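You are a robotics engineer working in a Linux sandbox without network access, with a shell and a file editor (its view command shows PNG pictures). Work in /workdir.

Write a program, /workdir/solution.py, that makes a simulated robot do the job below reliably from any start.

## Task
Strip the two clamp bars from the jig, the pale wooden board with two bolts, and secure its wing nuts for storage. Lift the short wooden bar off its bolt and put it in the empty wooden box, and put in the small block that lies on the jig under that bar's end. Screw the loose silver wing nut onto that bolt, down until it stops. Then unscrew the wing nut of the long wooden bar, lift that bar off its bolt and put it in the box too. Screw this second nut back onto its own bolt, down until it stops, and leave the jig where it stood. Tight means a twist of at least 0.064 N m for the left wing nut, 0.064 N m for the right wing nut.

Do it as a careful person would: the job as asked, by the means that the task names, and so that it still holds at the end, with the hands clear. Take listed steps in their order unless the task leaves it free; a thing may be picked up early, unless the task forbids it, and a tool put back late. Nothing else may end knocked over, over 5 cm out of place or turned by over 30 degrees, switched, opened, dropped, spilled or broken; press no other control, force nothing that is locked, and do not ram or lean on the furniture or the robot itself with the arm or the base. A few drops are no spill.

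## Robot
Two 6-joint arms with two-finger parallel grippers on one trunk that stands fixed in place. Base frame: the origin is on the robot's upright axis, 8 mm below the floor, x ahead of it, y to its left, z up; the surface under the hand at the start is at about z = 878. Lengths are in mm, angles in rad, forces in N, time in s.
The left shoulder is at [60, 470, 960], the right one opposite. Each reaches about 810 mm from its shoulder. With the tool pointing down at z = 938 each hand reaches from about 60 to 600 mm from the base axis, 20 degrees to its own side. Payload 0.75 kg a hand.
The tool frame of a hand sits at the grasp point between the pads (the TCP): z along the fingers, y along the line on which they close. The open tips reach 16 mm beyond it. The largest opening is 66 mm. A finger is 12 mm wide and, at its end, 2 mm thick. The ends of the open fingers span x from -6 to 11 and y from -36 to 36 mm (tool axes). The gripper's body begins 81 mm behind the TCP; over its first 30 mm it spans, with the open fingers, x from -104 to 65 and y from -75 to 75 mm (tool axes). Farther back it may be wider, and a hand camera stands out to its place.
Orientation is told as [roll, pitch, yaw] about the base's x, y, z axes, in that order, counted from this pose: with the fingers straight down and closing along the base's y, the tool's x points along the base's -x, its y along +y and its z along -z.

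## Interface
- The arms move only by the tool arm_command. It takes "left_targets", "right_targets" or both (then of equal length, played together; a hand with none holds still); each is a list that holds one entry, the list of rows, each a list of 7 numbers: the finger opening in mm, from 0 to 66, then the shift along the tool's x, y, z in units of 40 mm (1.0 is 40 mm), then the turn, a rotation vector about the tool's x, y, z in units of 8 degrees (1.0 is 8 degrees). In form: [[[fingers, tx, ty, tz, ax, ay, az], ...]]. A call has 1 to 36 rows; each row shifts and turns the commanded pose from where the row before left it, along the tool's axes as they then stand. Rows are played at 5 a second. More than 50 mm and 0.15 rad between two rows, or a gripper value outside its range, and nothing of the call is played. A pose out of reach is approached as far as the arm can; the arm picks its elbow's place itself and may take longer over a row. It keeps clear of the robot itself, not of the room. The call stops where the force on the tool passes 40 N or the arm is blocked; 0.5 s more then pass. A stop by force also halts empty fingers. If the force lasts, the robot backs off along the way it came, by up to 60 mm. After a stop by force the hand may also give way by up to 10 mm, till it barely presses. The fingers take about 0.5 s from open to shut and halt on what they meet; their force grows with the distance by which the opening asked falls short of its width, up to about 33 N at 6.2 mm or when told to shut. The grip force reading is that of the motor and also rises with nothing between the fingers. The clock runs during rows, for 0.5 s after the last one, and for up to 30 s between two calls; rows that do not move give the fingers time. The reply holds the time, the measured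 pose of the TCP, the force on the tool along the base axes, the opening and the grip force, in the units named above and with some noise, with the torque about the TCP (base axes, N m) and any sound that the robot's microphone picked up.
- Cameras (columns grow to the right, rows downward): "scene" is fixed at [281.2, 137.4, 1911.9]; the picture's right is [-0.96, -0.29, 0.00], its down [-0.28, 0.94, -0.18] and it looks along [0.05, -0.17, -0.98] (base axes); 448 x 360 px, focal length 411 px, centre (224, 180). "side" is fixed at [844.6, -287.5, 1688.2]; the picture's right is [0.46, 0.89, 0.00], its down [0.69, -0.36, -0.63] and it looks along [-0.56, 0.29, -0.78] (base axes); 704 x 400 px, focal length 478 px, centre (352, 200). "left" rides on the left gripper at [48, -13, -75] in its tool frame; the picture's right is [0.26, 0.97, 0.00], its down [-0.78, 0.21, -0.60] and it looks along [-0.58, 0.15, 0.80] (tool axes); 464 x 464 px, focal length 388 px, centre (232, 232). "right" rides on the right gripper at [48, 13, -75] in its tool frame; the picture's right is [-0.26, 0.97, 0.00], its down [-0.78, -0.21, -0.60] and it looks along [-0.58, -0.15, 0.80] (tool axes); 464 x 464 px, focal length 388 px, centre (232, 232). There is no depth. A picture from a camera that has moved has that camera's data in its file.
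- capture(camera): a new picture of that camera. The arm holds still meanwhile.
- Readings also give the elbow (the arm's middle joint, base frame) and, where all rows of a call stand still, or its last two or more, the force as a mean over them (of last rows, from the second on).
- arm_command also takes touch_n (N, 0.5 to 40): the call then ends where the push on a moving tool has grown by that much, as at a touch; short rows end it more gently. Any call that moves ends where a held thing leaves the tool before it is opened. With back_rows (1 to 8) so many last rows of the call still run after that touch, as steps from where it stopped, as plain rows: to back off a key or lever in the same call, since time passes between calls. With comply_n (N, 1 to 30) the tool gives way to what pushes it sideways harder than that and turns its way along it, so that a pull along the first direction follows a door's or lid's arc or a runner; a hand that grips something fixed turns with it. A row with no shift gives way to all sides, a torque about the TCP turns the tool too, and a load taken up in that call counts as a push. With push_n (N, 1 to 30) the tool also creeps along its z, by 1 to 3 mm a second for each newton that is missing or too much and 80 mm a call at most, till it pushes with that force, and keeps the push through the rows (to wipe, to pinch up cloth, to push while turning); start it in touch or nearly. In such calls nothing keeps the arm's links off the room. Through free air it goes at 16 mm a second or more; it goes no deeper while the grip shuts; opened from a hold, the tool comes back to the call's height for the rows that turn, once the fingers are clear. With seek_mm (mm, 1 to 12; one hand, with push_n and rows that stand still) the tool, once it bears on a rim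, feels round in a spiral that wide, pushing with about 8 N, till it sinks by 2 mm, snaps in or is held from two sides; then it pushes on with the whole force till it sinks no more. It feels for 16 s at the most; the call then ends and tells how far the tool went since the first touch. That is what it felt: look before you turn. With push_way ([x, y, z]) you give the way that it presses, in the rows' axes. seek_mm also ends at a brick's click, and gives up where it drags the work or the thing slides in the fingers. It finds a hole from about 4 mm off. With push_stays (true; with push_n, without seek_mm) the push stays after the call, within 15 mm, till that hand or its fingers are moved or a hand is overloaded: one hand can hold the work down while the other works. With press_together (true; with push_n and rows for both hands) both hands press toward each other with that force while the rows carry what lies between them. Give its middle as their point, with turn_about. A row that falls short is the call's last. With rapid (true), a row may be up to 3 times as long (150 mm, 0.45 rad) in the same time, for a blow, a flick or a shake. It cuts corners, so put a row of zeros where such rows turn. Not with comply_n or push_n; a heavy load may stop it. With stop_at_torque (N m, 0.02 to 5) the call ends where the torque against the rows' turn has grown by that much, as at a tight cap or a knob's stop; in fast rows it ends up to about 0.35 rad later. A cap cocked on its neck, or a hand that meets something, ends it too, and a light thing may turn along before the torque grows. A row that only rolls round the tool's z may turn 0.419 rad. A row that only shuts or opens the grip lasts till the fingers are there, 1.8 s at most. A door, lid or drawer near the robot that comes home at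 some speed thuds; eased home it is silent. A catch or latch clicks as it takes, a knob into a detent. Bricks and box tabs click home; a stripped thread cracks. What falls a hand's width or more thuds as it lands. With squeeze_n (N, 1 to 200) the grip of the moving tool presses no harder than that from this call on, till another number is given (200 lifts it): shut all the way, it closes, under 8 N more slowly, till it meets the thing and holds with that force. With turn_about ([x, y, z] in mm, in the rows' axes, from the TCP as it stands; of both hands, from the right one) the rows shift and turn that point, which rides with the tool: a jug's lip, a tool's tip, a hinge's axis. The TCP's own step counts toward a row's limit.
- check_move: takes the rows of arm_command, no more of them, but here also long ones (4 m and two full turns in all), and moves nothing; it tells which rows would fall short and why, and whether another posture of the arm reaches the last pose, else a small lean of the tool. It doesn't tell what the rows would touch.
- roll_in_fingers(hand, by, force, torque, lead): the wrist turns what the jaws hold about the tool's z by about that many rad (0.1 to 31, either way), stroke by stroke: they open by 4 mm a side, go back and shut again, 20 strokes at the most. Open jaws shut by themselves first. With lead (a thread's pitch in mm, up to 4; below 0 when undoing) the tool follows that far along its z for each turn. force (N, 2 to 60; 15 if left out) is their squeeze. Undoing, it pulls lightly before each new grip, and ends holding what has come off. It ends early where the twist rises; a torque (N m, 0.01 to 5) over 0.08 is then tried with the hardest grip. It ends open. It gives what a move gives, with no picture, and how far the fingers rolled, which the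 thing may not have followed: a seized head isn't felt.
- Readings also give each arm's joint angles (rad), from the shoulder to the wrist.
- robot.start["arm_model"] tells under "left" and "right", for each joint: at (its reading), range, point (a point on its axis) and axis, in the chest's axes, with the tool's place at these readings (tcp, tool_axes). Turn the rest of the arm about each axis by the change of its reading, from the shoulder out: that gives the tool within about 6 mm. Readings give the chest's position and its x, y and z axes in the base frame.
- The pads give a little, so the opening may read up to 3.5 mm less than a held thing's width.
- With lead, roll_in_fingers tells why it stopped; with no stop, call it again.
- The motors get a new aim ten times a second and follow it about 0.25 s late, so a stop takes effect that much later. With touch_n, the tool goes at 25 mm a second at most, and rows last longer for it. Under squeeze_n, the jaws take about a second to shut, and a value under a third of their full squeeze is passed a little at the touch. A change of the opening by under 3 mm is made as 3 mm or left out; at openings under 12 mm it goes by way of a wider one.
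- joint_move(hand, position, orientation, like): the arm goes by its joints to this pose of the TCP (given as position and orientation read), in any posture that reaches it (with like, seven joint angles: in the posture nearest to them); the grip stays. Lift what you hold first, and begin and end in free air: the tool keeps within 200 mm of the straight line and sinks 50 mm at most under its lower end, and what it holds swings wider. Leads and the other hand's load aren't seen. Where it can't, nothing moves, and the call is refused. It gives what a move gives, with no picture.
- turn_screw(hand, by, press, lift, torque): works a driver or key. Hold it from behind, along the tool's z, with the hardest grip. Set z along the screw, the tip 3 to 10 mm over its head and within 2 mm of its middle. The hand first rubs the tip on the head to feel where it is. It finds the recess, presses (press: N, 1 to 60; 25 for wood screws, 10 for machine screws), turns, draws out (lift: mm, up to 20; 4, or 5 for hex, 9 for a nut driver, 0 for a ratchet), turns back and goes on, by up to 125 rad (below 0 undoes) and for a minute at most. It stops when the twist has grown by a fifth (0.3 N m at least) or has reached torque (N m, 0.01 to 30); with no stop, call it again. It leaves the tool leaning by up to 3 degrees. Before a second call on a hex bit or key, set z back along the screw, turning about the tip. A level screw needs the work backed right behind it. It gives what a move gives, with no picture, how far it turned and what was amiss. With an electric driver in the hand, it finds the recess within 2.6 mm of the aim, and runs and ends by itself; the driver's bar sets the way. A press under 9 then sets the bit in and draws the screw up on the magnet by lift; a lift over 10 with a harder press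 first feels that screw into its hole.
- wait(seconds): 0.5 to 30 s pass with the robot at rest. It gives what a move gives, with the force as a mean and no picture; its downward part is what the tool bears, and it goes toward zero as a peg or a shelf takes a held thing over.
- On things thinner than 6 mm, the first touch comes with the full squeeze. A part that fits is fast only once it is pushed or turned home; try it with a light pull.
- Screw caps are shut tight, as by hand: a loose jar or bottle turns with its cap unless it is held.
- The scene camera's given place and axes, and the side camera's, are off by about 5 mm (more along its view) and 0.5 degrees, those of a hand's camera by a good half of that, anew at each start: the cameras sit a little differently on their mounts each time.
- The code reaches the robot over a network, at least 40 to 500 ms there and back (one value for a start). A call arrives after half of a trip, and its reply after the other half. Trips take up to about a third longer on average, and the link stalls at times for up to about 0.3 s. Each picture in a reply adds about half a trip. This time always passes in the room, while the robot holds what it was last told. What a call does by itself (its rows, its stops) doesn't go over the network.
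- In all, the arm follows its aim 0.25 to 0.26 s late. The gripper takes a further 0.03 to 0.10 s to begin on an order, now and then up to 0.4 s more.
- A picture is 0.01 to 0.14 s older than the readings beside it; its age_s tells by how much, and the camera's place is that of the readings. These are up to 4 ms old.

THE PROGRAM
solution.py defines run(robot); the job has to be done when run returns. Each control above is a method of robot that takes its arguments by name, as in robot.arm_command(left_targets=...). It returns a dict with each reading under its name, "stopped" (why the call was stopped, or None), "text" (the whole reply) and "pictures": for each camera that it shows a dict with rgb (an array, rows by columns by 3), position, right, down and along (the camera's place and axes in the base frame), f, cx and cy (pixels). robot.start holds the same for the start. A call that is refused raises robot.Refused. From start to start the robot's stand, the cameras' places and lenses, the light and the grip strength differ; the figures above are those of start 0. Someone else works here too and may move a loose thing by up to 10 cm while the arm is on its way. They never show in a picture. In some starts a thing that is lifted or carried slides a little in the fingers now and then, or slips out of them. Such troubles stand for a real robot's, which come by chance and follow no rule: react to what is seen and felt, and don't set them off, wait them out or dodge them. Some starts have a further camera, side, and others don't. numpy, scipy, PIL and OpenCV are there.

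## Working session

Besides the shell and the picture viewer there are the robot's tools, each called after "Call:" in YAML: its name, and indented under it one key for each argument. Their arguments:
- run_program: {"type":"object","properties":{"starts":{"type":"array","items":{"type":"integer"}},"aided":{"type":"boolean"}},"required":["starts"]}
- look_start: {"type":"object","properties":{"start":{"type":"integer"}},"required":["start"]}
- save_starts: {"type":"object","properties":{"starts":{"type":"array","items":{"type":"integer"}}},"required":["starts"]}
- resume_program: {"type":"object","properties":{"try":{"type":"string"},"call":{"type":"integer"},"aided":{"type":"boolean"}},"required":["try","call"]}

Start 0 reads:
t: 0.0
left_position: [263.9, 122.5, 1123.8]
left_orientation: [0.012, 0.007, 0.0]
left_wrist_force: [-0.3, 1.1, -0.8]
left_moment: [-0.02, -0.06, -0.04]
left_opening: 65.9
left_grasp_force: 0.0
left_joint angles: [1.04, 0.195, 0.0, 1.103, 0.0, 1.857, 1.04]
left_elbow: [118.9, 369.0, 1243.0]
right_position: [265.4, -116.9, 1124.3]
right_orientation: [-0.009, 0.007, 0.0]
right_wrist_force: [0.9, -0.3, 1.1]
right_moment: [-0.06, 0.08, -0.04]
right_opening: 65.9
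right_grasp_force: 0.1
right_joint angles: [1.042, 0.216, 0.0, 1.07, 0.002, 1.866, 1.042]
right_elbow: [121.9, -363.8, 1240.0]
chest position: [-0.1, 0.0, 960.1]
chest axes: [[1.0, 0.0, 0.0], [0.0, 1.0, 0.0], [0.0, 0.0, 1.0]]
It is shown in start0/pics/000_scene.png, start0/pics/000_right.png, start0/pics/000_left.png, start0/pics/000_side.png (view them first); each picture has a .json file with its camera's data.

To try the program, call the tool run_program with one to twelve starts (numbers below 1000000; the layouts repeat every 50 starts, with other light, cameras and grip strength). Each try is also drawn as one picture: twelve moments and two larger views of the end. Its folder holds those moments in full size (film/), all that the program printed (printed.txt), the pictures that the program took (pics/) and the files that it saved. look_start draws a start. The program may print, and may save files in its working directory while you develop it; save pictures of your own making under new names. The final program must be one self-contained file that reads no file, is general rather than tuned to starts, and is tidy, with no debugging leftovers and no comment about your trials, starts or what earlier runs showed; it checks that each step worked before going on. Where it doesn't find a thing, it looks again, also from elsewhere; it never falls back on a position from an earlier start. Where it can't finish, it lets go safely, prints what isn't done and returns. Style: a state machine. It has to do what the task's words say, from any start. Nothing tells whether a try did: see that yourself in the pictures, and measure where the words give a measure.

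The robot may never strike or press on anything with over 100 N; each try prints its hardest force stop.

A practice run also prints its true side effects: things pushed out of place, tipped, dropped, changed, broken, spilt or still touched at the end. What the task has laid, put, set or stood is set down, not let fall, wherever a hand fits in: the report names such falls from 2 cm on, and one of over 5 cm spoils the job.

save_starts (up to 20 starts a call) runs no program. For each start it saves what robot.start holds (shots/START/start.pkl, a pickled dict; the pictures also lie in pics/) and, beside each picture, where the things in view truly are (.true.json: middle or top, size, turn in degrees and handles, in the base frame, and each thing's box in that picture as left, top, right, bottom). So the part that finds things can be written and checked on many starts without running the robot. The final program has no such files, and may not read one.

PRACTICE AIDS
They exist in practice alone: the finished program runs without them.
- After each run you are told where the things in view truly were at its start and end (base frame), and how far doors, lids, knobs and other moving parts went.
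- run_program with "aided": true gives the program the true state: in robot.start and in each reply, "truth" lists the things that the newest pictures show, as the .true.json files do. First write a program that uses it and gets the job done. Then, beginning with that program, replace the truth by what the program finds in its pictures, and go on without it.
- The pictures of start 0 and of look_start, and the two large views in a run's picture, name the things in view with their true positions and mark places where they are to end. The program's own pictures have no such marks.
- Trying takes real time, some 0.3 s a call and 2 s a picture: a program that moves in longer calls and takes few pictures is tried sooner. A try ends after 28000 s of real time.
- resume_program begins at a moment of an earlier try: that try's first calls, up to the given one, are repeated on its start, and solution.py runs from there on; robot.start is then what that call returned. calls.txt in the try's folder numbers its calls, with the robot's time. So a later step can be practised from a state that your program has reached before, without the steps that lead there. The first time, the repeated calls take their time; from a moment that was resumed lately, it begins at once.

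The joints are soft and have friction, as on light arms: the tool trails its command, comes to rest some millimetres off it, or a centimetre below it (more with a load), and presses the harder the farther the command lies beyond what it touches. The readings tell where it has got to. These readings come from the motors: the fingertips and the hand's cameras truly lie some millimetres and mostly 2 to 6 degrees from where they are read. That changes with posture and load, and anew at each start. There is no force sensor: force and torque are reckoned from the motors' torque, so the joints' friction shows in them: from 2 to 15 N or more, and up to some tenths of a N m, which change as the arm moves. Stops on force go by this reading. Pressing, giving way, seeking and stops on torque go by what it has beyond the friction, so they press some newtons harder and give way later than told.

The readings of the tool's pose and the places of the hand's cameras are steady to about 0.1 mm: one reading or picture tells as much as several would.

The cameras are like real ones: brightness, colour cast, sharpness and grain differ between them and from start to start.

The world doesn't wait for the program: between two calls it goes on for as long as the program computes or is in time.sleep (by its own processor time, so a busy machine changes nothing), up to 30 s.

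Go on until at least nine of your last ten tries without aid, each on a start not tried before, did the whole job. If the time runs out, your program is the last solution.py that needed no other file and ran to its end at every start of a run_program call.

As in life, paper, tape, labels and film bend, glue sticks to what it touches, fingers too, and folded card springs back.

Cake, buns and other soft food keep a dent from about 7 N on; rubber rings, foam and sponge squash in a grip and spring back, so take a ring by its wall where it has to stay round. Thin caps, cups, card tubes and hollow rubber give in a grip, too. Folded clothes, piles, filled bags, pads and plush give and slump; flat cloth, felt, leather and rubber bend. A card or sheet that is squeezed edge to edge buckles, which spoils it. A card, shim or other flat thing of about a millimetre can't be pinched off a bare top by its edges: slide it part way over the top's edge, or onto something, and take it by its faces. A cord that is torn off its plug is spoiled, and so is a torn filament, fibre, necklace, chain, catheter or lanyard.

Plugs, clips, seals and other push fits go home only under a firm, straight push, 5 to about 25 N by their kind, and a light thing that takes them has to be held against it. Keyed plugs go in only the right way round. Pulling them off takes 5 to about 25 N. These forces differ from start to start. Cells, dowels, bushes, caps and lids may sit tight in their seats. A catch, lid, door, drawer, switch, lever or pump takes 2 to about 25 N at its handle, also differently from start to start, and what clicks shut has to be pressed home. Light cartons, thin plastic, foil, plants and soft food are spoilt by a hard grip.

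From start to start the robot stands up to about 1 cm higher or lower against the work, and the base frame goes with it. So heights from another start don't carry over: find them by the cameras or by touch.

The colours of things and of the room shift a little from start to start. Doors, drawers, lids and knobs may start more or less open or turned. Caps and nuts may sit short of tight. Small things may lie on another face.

```bash
cd /workdir; ls -laR . | head -60; cat start0/pics/*.json; nproc; free -g; python3 -V; python3 -c "import cv2, scipy, numpy; print(cv2.__version__, scipy.__version__, numpy.__version__)"
```

```text
.:
total 16
drwxr-xr-x  4 agent agent 4096 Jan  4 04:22 .
drwxr-xr-x 22 root  root  4096 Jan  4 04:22 ..
drwxr-xr-x  2 agent agent 4096 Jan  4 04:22 pics
drwxr-xr-x  3 agent agent 4096 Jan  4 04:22 start0

./pics:
total 8
drwxr-xr-x 2 agent agent 4096 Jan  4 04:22 .
drwxr-xr-x 4 agent agent 4096 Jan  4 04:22 ..

./start0:
total 12
drwxr-xr-x 3 agent agent 4096 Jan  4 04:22 .
drwxr-xr-x 4 agent agent 4096 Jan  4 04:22 ..
drwxr-xr-x 2 agent agent 4096 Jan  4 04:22 pics

./start0/pics:
total 1204
drwxr-xr-x 2 agent agent   4096 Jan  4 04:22 .
drwxr-xr-x 3 agent agent   4096 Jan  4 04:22 ..
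-rw-r--r-- 1 agent agent    196 Jan  1  1970 000_left.json
-rw-r--r-- 1 agent agent 273388 Jan  1  1970 000_left.png
-rw-r--r-- 1 agent agent    196 Jan  1  1970 000_right.json
-rw-r--r-- 1 agent agent 279561 Jan  1  1970 000_right.png
-rw-r--r-- 1 agent agent    195 Jan  1  1970 000_scene.json
-rw-r--r-- 1 agent agent 228471 Jan  1  1970 000_scene.png
-rw-r--r-- 1 agent agent    196 Jan  1  1970 000_side.json
-rw-r--r-- 1 agent agent 419428 Jan  1  1970 000_side.png
{"position": [216.9, 109.5, 1199.7], "right": [-0.2563, 0.9665, 0.0136], "down": [0.7797, 0.1983, 0.5939], "along": [0.5713, 0.1628, -0.8045], "f": 388.5, "cx": 232.0, "cy": 232.0, "age_s": 0.044}{"position": [217.7, -102.1, 1198.1], "right": [0.2554, 0.9668, -0.0088], "down": [0.78, -0.2007, 0.5926], "along": [0.5712, -0.1582, -0.8054], "f": 388.5, "cx": 232.0, "cy": 232.0, "age_s": 0.03}{"position": [281.2, 137.4, 1911.9], "right": [-0.9585, -0.2852, 0.0], "down": [-0.2807, 0.9435, -0.176], "along": [0.0502, -0.1687, -0.9844], "f": 410.9, "cx": 224.0, "cy": 180.0, "age_s": 0.09}{"position": [844.6, -287.5, 1688.2], "right": [0.4596, 0.8881, 0.0], "down": [0.6886, -0.3563, -0.6316], "along": [-0.5609, 0.2902, -0.7753], "f": 478.5, "cx": 352.0, "cy": 200.0, "age_s": 0.062}2
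               total        used        free      shared  buff/cache   available
Mem:               3           0           3           0           0           3
Swap:              0           0           0
Python 3.13.15
4.12.0 1.16.1 2.3.5
```

View /workdir/start0/pics/000_scene.png

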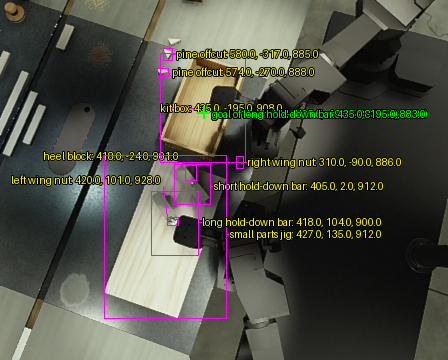

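View /workdir/start0/pics/000_side.png

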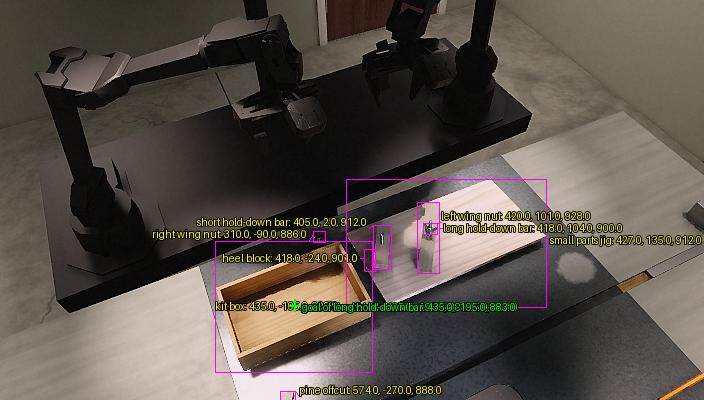

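View /workdir/start0/pics/000_left.png

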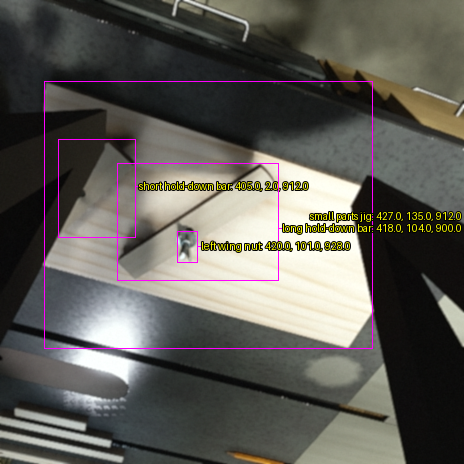

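View /workdir/start0/pics/000_right.png

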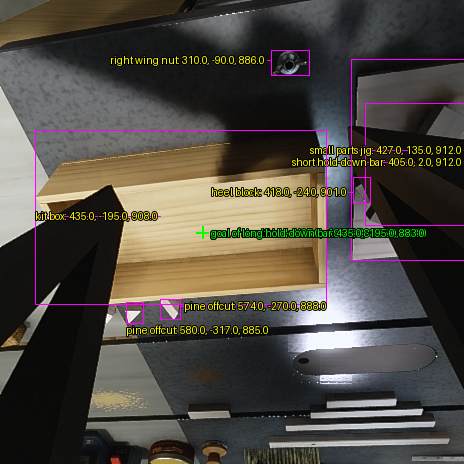

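Call:
save_starts:
  starts: [0,1,2,3,4,5,6,7,8,9,10,11,12,13,14,15,16,17,18,19]

```text
shots/0: start.pkl, pics/000_scene.true.json, pics/000_right.true.json, pics/000_left.true.json, pics/000_side.true.json
shots/1: start.pkl, pics/000_scene.true.json, pics/000_right.true.json, pics/000_left.true.json, pics/000_side.true.json
shots/2: start.pkl, pics/000_scene.true.json, pics/000_right.true.json, pics/000_left.true.json, pics/000_side.true.json
shots/3: start.pkl, pics/000_scene.true.json, pics/000_right.true.json, pics/000_left.true.json, pics/000_side.true.json
shots/4: start.pkl, pics/000_scene.true.json, pics/000_right.true.json, pics/000_left.true.json, pics/000_side.true.json
shots/5: start.pkl, pics/000_scene.true.json, pics/000_right.true.json, pics/000_left.true.json, pics/000_side.true.json
shots/6: start.pkl, pics/000_scene.true.json, pics/000_right.true.json, pics/000_left.true.json, pics/000_side.true.json
shots/7: start.pkl, pics/000_scene.true.json, pics/000_right.true.json, pics/000_left.true.json, pics/000_side.true.json
shots/8: start.pkl, pics/000_scene.true.json, pics/000_right.true.json, pics/000_left.true.json, pics/000_side.true.json
shots/9: start.pkl, pics/000_scene.true.json, pics/000_right.true.json, pics/000_left.true.json, pics/000_side.true.json
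shots/10: start.pkl, pics/000_scene.true.json, pics/000_right.true.json, pics/000_left.true.json, pics/000_side.true.json
shots/11: start.pkl, pics/000_scene.true.json, pics/000_right.true.json, pics/000_left.true.json, pics/000_side.true.json
shots/12: start.pkl, pics/000_scene.true.json, pics/000_right.true.json, pics/000_left.true.json, pics/000_side.true.json
shots/13: start.pkl, pics/000_scene.true.json, pics/000_right.true.json, pics/000_left.true.json, pics/000_side.true.json
shots/14: start.pkl, pics/000_scene.true.json, pics/000_right.true.json, pics/000_left.true.json, pics/000_side.true.json
shots/15: start.pkl, pics/000_scene.true.json, pics/000_right.true.json, pics/000_left.true.json, pics/000_side.true.json
shots/16: start.pkl, pics/000_scene.true.json, pics/000_right.true.json, pics/000_left.true.json, pics/000_side.true.json
shots/17: start.pkl, pics/000_scene.true.json, pics/000_right.true.json, pics/000_left.true.json, pics/000_side.true.json
shots/18: start.pkl, pics/000_scene.true.json, pics/000_right.true.json, pics/000_left.true.json, pics/000_side.true.json
shots/19: start.pkl, pics/000_scene.true.json, pics/000_right.true.json, pics/000_left.true.json, pics/000_side.true.json
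```

Call:
save_starts:
  starts: [20,21,22,23,24,25,26,27,28,29,30,31,32,33,34,35,36,37,38,39]

```text
shots/20: start.pkl, pics/000_scene.true.json, pics/000_right.true.json, pics/000_left.true.json, pics/000_side.true.json
shots/21: start.pkl, pics/000_scene.true.json, pics/000_right.true.json, pics/000_left.true.json, pics/000_side.true.json
shots/22: start.pkl, pics/000_scene.true.json, pics/000_right.true.json, pics/000_left.true.json, pics/000_side.true.json
shots/23: start.pkl, pics/000_scene.true.json, pics/000_right.true.json, pics/000_left.true.json, pics/000_side.true.json
shots/24: start.pkl, pics/000_scene.true.json, pics/000_right.true.json, pics/000_left.true.json, pics/000_side.true.json
shots/25: start.pkl, pics/000_scene.true.json, pics/000_right.true.json, pics/000_left.true.json, pics/000_side.true.json
shots/26: start.pkl, pics/000_scene.true.json, pics/000_right.true.json, pics/000_left.true.json, pics/000_side.true.json
shots/27: start.pkl, pics/000_scene.true.json, pics/000_right.true.json, pics/000_left.true.json, pics/000_side.true.json
shots/28: start.pkl, pics/000_scene.true.json, pics/000_right.true.json, pics/000_left.true.json, pics/000_side.true.json
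shots/29: start.pkl, pics/000_scene.true.json, pics/000_right.true.json, pics/000_left.true.json, pics/000_side.true.json
shots/30: start.pkl, pics/000_scene.true.json, pics/000_right.true.json, pics/000_left.true.json, pics/000_side.true.json
shots/31: start.pkl, pics/000_scene.true.json, pics/000_right.true.json, pics/000_left.true.json, pics/000_side.true.json
shots/32: start.pkl, pics/000_scene.true.json, pics/000_right.true.json, pics/000_left.true.json, pics/000_side.true.json
shots/33: start.pkl, pics/000_scene.true.json, pics/000_right.true.json, pics/000_left.true.json, pics/000_side.true.json
shots/34: start.pkl, pics/000_scene.true.json, pics/000_right.true.json, pics/000_left.true.json, pics/000_side.true.json
shots/35: start.pkl, pics/000_scene.true.json, pics/000_right.true.json, pics/000_left.true.json, pics/000_side.true.json
shots/36: start.pkl, pics/000_scene.true.json, pics/000_right.true.json, pics/000_left.true.json, pics/000_side.true.json
shots/37: start.pkl, pics/000_scene.true.json, pics/000_right.true.json, pics/000_left.true.json, pics/000_side.true.json
shots/38: start.pkl, pics/000_scene.true.json, pics/000_right.true.json, pics/000_left.true.json, pics/000_side.true.json
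shots/39: start.pkl, pics/000_scene.true.json, pics/000_right.true.json, pics/000_left.true.json, pics/000_side.true.json
```

```bash
cd /workdir; ls -la shots/0 shots/0/pics; for c in scene left right side; do cat shots/0/pics/000_$c.true.json; echo; done; python3 -c "
import pickle
d=pickle.load(open('shots/0/start.pkl','rb'))
for k,v in d.items():
    if k=='pictures':
        for c,p in v.items(): print(c,{a:(b.shape if hasattr(b,'shape') else b) for a,b in p.items()})
    else: print(k,repr(v))
"
```

```text
shots/0:
total 2576
drwxr-xr-x  3 agent agent    4096 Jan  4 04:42 .
drwxr-xr-x 42 agent agent    4096 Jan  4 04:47 ..
drwxr-xr-x  2 agent agent    4096 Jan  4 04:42 pics
-rw-r--r--  1 agent agent 2625416 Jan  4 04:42 start.pkl

shots/0/pics:
total 1220
drwxr-xr-x 2 agent agent   4096 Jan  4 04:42 .
drwxr-xr-x 3 agent agent   4096 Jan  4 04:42 ..
-rw-r--r-- 1 agent agent    196 Jan  1  1970 000_left.json
-rw-r--r-- 1 agent agent 274993 Jan  1  1970 000_left.png
-rw-r--r-- 1 agent agent   1528 Jan  1  1970 000_left.true.json
-rw-r--r-- 1 agent agent    196 Jan  1  1970 000_right.json
-rw-r--r-- 1 agent agent 278635 Jan  1  1970 000_right.png
-rw-r--r-- 1 agent agent   1614 Jan  1  1970 000_right.true.json
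-rw-r--r-- 1 agent agent    195 Jan  1  1970 000_scene.json
-rw-r--r-- 1 agent agent 221696 Jan  1  1970 000_scene.png
-rw-r--r-- 1 agent agent   1671 Jan  1  1970 000_scene.true.json
-rw-r--r-- 1 agent agent    196 Jan  1  1970 000_side.json
-rw-r--r-- 1 agent agent 418960 Jan  1  1970 000_side.png
-rw-r--r-- 1 agent agent   1647 Jan  1  1970 000_side.true.json
{"time_s": 0.0, "things": [{"name": "short hold-down bar", "centre": [405.0, 2.0, 912.0], "size": [105.0, 27.0, 12.0], "yaw": -34.0, "tilt": 11, "foot_top_z": [896.0, 928.0], "box": [174, 164, 210, 204]}, {"name": "kit box", "top": [435.0, -195.0, 883.0], "size": [222.0, 122.0], "yaw": -93.0}, {"name": "heel block", "centre": [418.0, -24.0, 901.0], "size": [36.0, 21.0, 14.0], "yaw": -62.0, "tilt": 5, "foot_top_z": [893.0, 910.0], "box": [185, 165, 196, 180]}, {"name": "small parts jig", "centre": [427.0, 135.0, 912.0], "size": [356.0, 185.0, 72.0], "yaw": -93.0, "tilt": 5, "foot_top_z": [869.0, 955.0], "box": [104, 155, 226, 318]}, {"name": "long hold-down bar", "centre": [418.0, 104.0, 900.0], "size": [172.0, 27.0, 12.0], "yaw": -39.0, "tilt": 5, "foot_top_z": [887.0, 912.0], "box": [151, 191, 198, 255]}, {"name": "right wing nut", "centre": [310.0, -90.0, 886.0], "size": [30.0, 17.0, 16.0], "yaw": -93.0, "tilt": 0, "foot_top_z": [878.0, 894.0], "box": [236, 156, 243, 168]}, {"name": "left wing nut", "centre": [420.0, 101.0, 928.0], "size": [19.0, 26.0, 16.0], "yaw": -93.0, "tilt": 5, "foot_top_z": [919.0, 938.0], "box": [167, 217, 178, 225]}, {"name": "kit box", "centre": [435.0, -195.0, 908.0], "size": [240.0, 140.0, 60.0], "yaw": -93.0, "tilt": 0, "foot_top_z": [878.0, 938.0], "box": [160, 53, 245, 162]}, {"name": "pine offcut", "centre": [574.0, -270.0, 888.0], "size": [22.0, 20.0, 14.0], "yaw": -128.0, "tilt":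 90, "foot_top_z": [878.0, 897.0], "box": [157, 68, 168, 76]}, {"name": "pine offcut", "centre": [580.0, -317.0, 885.0], "size": [26.0, 20.0, 14.0], "yaw": -11.0, "tilt": 0, "foot_top_z": [878.0, 892.0], "box": [163, 48, 172, 60]}]}
{"time_s": 0.0, "things": [{"name": "short hold-down bar", "centre": [405.0, 2.0, 912.0], "size": [105.0, 27.0, 12.0], "yaw": -34.0, "tilt": 11, "foot_top_z": [896.0, 928.0], "box": [58, 139, 135, 237]}, {"name": "kit box", "top": [435.0, -195.0, 883.0], "size": [222.0, 122.0], "yaw": -93.0}, {"name": "heel block", "centre": [418.0, -24.0, 901.0], "size": [36.0, 21.0, 14.0], "yaw": -62.0, "tilt": 5, "foot_top_z": [893.0, 910.0]}, {"name": "small parts jig", "centre": [427.0, 135.0, 912.0], "size": [356.0, 185.0, 72.0], "yaw": -93.0, "tilt": 5, "foot_top_z": [869.0, 955.0], "box": [44, 81, 372, 348]}, {"name": "long hold-down bar", "centre": [418.0, 104.0, 900.0], "size": [172.0, 27.0, 12.0], "yaw": -39.0, "tilt": 5, "foot_top_z": [887.0, 912.0], "box": [117, 163, 278, 280]}, {"name": "right wing nut", "centre": [310.0, -90.0, 886.0], "size": [30.0, 17.0, 16.0], "yaw": -93.0, "tilt": 0, "foot_top_z": [878.0, 894.0]}, {"name": "left wing nut", "centre": [420.0, 101.0, 928.0], "size": [19.0, 26.0, 16.0], "yaw": -93.0, "tilt": 5, "foot_top_z": [919.0, 938.0], "box": [177, 231, 197, 262]}, {"name": "kit box", "centre": [435.0, -195.0, 908.0], "size": [240.0, 140.0, 60.0], "yaw": -93.0, "tilt": 0, "foot_top_z": [878.0, 938.0]}, {"name": "pine offcut", "centre": [574.0, -270.0, 888.0], "size": [22.0, 20.0, 14.0], "yaw": -128.0, "tilt": 90, "foot_top_z": [878.0, 897.0]}, {"name": "pine offcut", "centre": [580.0, -317.0, 885.0], "size": [26.0, 20.0, 14.0], "yaw": -11.0, "tilt": 0, "foot_top_z": [878.0, 892.0]}]}
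{"time_s": 0.0, "things": [{"name": "short hold-down bar", "centre": [405.0, 2.0, 912.0], "size": [105.0, 27.0, 12.0], "yaw": -34.0, "tilt": 11, "foot_top_z": [896.0, 928.0], "box": [365, 103, 464, 225]}, {"name": "kit box", "top": [435.0, -195.0, 883.0], "size": [222.0, 122.0], "yaw": -93.0}, {"name": "heel block", "centre": [418.0, -24.0, 901.0], "size": [36.0, 21.0, 14.0], "yaw": -62.0, "tilt": 5, "foot_top_z": [893.0, 910.0], "box": [353, 177, 370, 203]}, {"name": "small parts jig", "centre": [427.0, 135.0, 912.0], "size": [356.0, 185.0, 72.0], "yaw": -93.0, "tilt": 5, "foot_top_z": [869.0, 955.0], "box": [351, 59, 464, 260]}, {"name": "long hold-down bar", "centre": [418.0, 104.0, 900.0], "size": [172.0, 27.0, 12.0], "yaw": -39.0, "tilt": 5, "foot_top_z": [887.0, 912.0]}, {"name": "right wing nut", "centre": [310.0, -90.0, 886.0], "size": [30.0, 17.0, 16.0], "yaw": -93.0, "tilt": 0, "foot_top_z": [878.0, 894.0], "box": [271, 50, 309, 75]}, {"name": "left wing nut", "centre": [420.0, 101.0, 928.0], "size": [19.0, 26.0, 16.0], "yaw": -93.0, "tilt": 5, "foot_top_z": [919.0, 938.0]}, {"name": "kit box", "centre": [435.0, -195.0, 908.0], "size": [240.0, 140.0, 60.0], "yaw": -93.0, "tilt": 0, "foot_top_z": [878.0, 938.0], "box": [35, 130, 326, 304]}, {"name": "pine offcut", "centre": [574.0, -270.0, 888.0], "size": [22.0, 20.0, 14.0], "yaw": -128.0, "tilt": 90, "foot_top_z": [878.0, 897.0], "box": [160, 299, 180, 319]}, {"name": "pine offcut", "centre": [580.0, -317.0, 885.0], "size": [26.0, 20.0, 14.0], "yaw": -11.0, "tilt": 0, "foot_top_z": [878.0, 892.0], "box": [126, 302, 143, 323]}]}
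{"time_s": 0.0, "things": [{"name": "short hold-down bar", "centre": [405.0, 2.0, 912.0], "size": [105.0, 27.0, 12.0], "yaw": -34.0, "tilt": 11, "foot_top_z": [896.0, 928.0], "box": [373, 225, 391, 269]}, {"name": "kit box", "top": [435.0, -195.0, 883.0], "size": [222.0, 122.0], "yaw": -93.0}, {"name": "heel block", "centre": [418.0, -24.0, 901.0], "size": [36.0, 21.0, 14.0], "yaw": -62.0, "tilt": 5, "foot_top_z": [893.0, 910.0], "box": [364, 249, 375, 271]}, {"name": "small parts jig", "centre": [427.0, 135.0, 912.0], "size": [356.0, 185.0, 72.0], "yaw": -93.0, "tilt": 5, "foot_top_z": [869.0, 955.0], "box": [346, 179, 546, 307]}, {"name": "long hold-down bar", "centre": [418.0, 104.0, 900.0], "size": [172.0, 27.0, 12.0], "yaw": -39.0, "tilt": 5, "foot_top_z": [887.0, 912.0], "box": [417, 202, 439, 273]}, {"name": "right wing nut", "centre": [310.0, -90.0, 886.0], "size": [30.0, 17.0, 16.0], "yaw": -93.0, "tilt": 0, "foot_top_z": [878.0, 894.0], "box": [313, 231, 325, 242]}, {"name": "left wing nut", "centre": [420.0, 101.0, 928.0], "size": [19.0, 26.0, 16.0], "yaw": -93.0, "tilt": 5, "foot_top_z": [919.0, 938.0], "box": [423, 223, 437, 234]}, {"name": "kit box", "centre": [435.0, -195.0, 908.0], "size": [240.0, 140.0, 60.0], "yaw": -93.0, "tilt": 0, "foot_top_z": [878.0, 938.0], "box": [215, 241, 372, 372]}, {"name": "pine offcut", "centre": [574.0, -270.0, 888.0], "size": [22.0, 20.0, 14.0], "yaw": -128.0, "tilt": 90, "foot_top_z": [878.0, 897.0], "box": [280, 391, 295, 400]}, {"name": "pine offcut", "centre": [580.0, -317.0, 885.0], "size": [26.0, 20.0, 14.0], "yaw": -11.0, "tilt": 0, "foot_top_z": [878.0, 892.0]}]}
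stopped None
text 't: 0.0\nleft_position: [263.9, 122.5, 1123.8]\nleft_orientation: [0.012, 0.007, 0.0]\nleft_wrist_force: [-0.3, 1.1, -0.8]\nleft_moment: [-0.02, -0.06, -0.04]\nleft_opening: 65.9\nleft_grasp_force: 0.0\nleft_joint angles: [1.04, 0.195, 0.0, 1.103, 0.0, 1.857, 1.04]\nleft_elbow: [118.9, 369.0, 1243.0]\nright_position: [265.4, -116.9, 1124.3]\nright_orientation: [-0.009, 0.007, 0.0]\nright_wrist_force: [0.9, -0.3, 1.1]\nright_moment: [-0.06, 0.08, -0.04]\nright_opening: 65.9\nright_grasp_force: 0.1\nright_joint angles: [1.042, 0.216, 0.0, 1.07, 0.002, 1.866, 1.042]\nright_elbow: [121.9, -363.8, 1240.0]\nchest position: [-0.1, 0.0, 960.1]\nchest axes: [[1.0, 0.0, 0.0], [0.0, 1.0, 0.0], [0.0, 0.0, 1.0]]'
t 0.0
left_position [263.9, 122.5, 1123.8]
left_orientation [0.012, 0.007, 0.0]
left_wrist_force [-0.3, 1.1, -0.8]
left_moment [-0.02, -0.06, -0.04]
left_opening 65.9
left_grasp_force 0.0
left_joint angles [1.04, 0.195, 0.0, 1.103, 0.0, 1.857, 1.04]
left_elbow [118.9, 369.0, 1243.0]
right_position [265.4, -116.9, 1124.3]
right_orientation [-0.009, 0.007, 0.0]
right_wrist_force [0.9, -0.3, 1.1]
right_moment [-0.06, 0.08, -0.04]
right_opening 65.9
right_grasp_force 0.1
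right_joint angles [1.042, 0.216, 0.0, 1.07, 0.002, 1.866, 1.042]
right_elbow [121.9, -363.8, 1240.0]
chest position [-0.1, 0.0, 960.1]
chest axes [[1.0, 0.0, 0.0], [0.0, 1.0, 0.0], [0.0, 0.0, 1.0]]
scene {'position': (3,), 'right': (3,), 'down': (3,), 'along': (3,), 'f': 410.9, 'cx': 224.0, 'cy': 180.0, 'age_s': 0.09, 'rgb': (360, 448, 3)}
right {'position': (3,), 'right': (3,), 'down': (3,), 'along': (3,), 'f': 388.5, 'cx': 232.0, 'cy': 232.0, 'age_s': 0.03, 'rgb': (464, 464, 3)}
left {'position': (3,), 'right': (3,), 'down': (3,), 'along': (3,), 'f': 388.5, 'cx': 232.0, 'cy': 232.0, 'age_s': 0.044, 'rgb': (464, 464, 3)}
side {'position': (3,), 'right': (3,), 'down': (3,), 'along': (3,), 'f': 478.5, 'cx': 352.0, 'cy': 200.0, 'age_s': 0.062, 'rgb': (400, 704, 3)}
arm_model {'left': {'at': [1.04039, 0.19583, 0.0, 1.10235, 0.0007, 1.85703, 1.04004], 'range': [[-3.05433, 3.05433], [-1.81514, 1.22173], [0.0, 0.0], [0.03491, 3.10669], [-3.05433, 3.05433], [-1.8326, 2.19911], [-3.05433, 3.05433]], 'point': [[60.0, 470.0, -48.1], [60.0, 470.0, 0.0], [60.0, 470.0, 0.0], [119.1, 369.3, 282.7], [216.5, 203.1, 336.5], [265.2, 120.0, 363.5], [264.4, 121.2, 258.7]], 'axis': [[0.0, 0.0, -1.0], [0.8626, 0.5058, 0.0], [0.0, 0.0, 0.0], [0.8626, 0.5058, 0.0], [-0.4871, 0.8308, -0.2693], [0.8627, 0.5057, -0.0006], [0.0074, -0.0114, 0.9999]], 'slides': [False, False, False, False, False, False, False], 'tcp': [263.8, 122.3, 163.7], 'tool_axes': [[-1.0, -0.0002, 0.0066], [-0.0001, 0.9999, 0.0114], [-0.0066, 0.0114, -0.9999]]}, 'right': {'at': [1.04266, 0.21677, 0.0, 1.07076, 0.00262, 1.86506, 1.04249], 'range': [[-3.05433, 3.05433], [-1.81514, 1.22173], [0.0, 0.0], [0.03491, 3.10669], [-3.05433, 3.05433], [-1.8326, 2.19911], [-3.05433, 3.05433]], 'point': [[60.0, -470.0, -48.0], [60.0, -470.0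, 0.0], [60.0, -470.0, 0.0], [121.8, -364.1, 280.2], [218.6, -198.2, 336.1], [267.0, -115.3, 364.1], [266.2, -116.1, 259.3]], 'axis': [[0.0, 0.0, 1.0], [-0.8638, 0.5039, 0.0], [0.0, 0.0, 0.0], [-0.8638, 0.5039, 0.0], [0.4838, 0.8293, 0.2796], [-0.8641, 0.5033, 0.0025], [-0.0077, -0.0082, -0.9999]], 'slides': [False, False, False, False, False, False, False], 'tcp': [265.5, -116.9, 164.3], 'tool_axes': [[-1.0, -0.0001, 0.0069], [-0.0001, 1.0, -0.0082], [-0.0069, -0.0082, -0.9999]]}}
```

Call:
save_starts:
  starts: [40,41,42,43,44,45,46,47,48,49]

```text
shots/40: start.pkl, pics/000_scene.true.json, pics/000_right.true.json, pics/000_left.true.json, pics/000_side.true.json
shots/41: start.pkl, pics/000_scene.true.json, pics/000_right.true.json, pics/000_left.true.json, pics/000_side.true.json
shots/42: start.pkl, pics/000_scene.true.json, pics/000_right.true.json, pics/000_left.true.json, pics/000_side.true.json
shots/43: start.pkl, pics/000_scene.true.json, pics/000_right.true.json, pics/000_left.true.json, pics/000_side.true.json
shots/44: start.pkl, pics/000_scene.true.json, pics/000_right.true.json, pics/000_left.true.json, pics/000_side.true.json
shots/45: start.pkl, pics/000_scene.true.json, pics/000_right.true.json, pics/000_left.true.json, pics/000_side.true.json
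shots/46: start.pkl, pics/000_scene.true.json, pics/000_right.true.json, pics/000_left.true.json, pics/000_side.true.json
shots/47: start.pkl, pics/000_scene.true.json, pics/000_right.true.json, pics/000_left.true.json, pics/000_side.true.json
shots/48: start.pkl, pics/000_scene.true.json, pics/000_right.true.json, pics/000_left.true.json, pics/000_side.true.json
shots/49: start.pkl, pics/000_scene.true.json, pics/000_right.true.json, pics/000_left.true.json, pics/000_side.true.json
```

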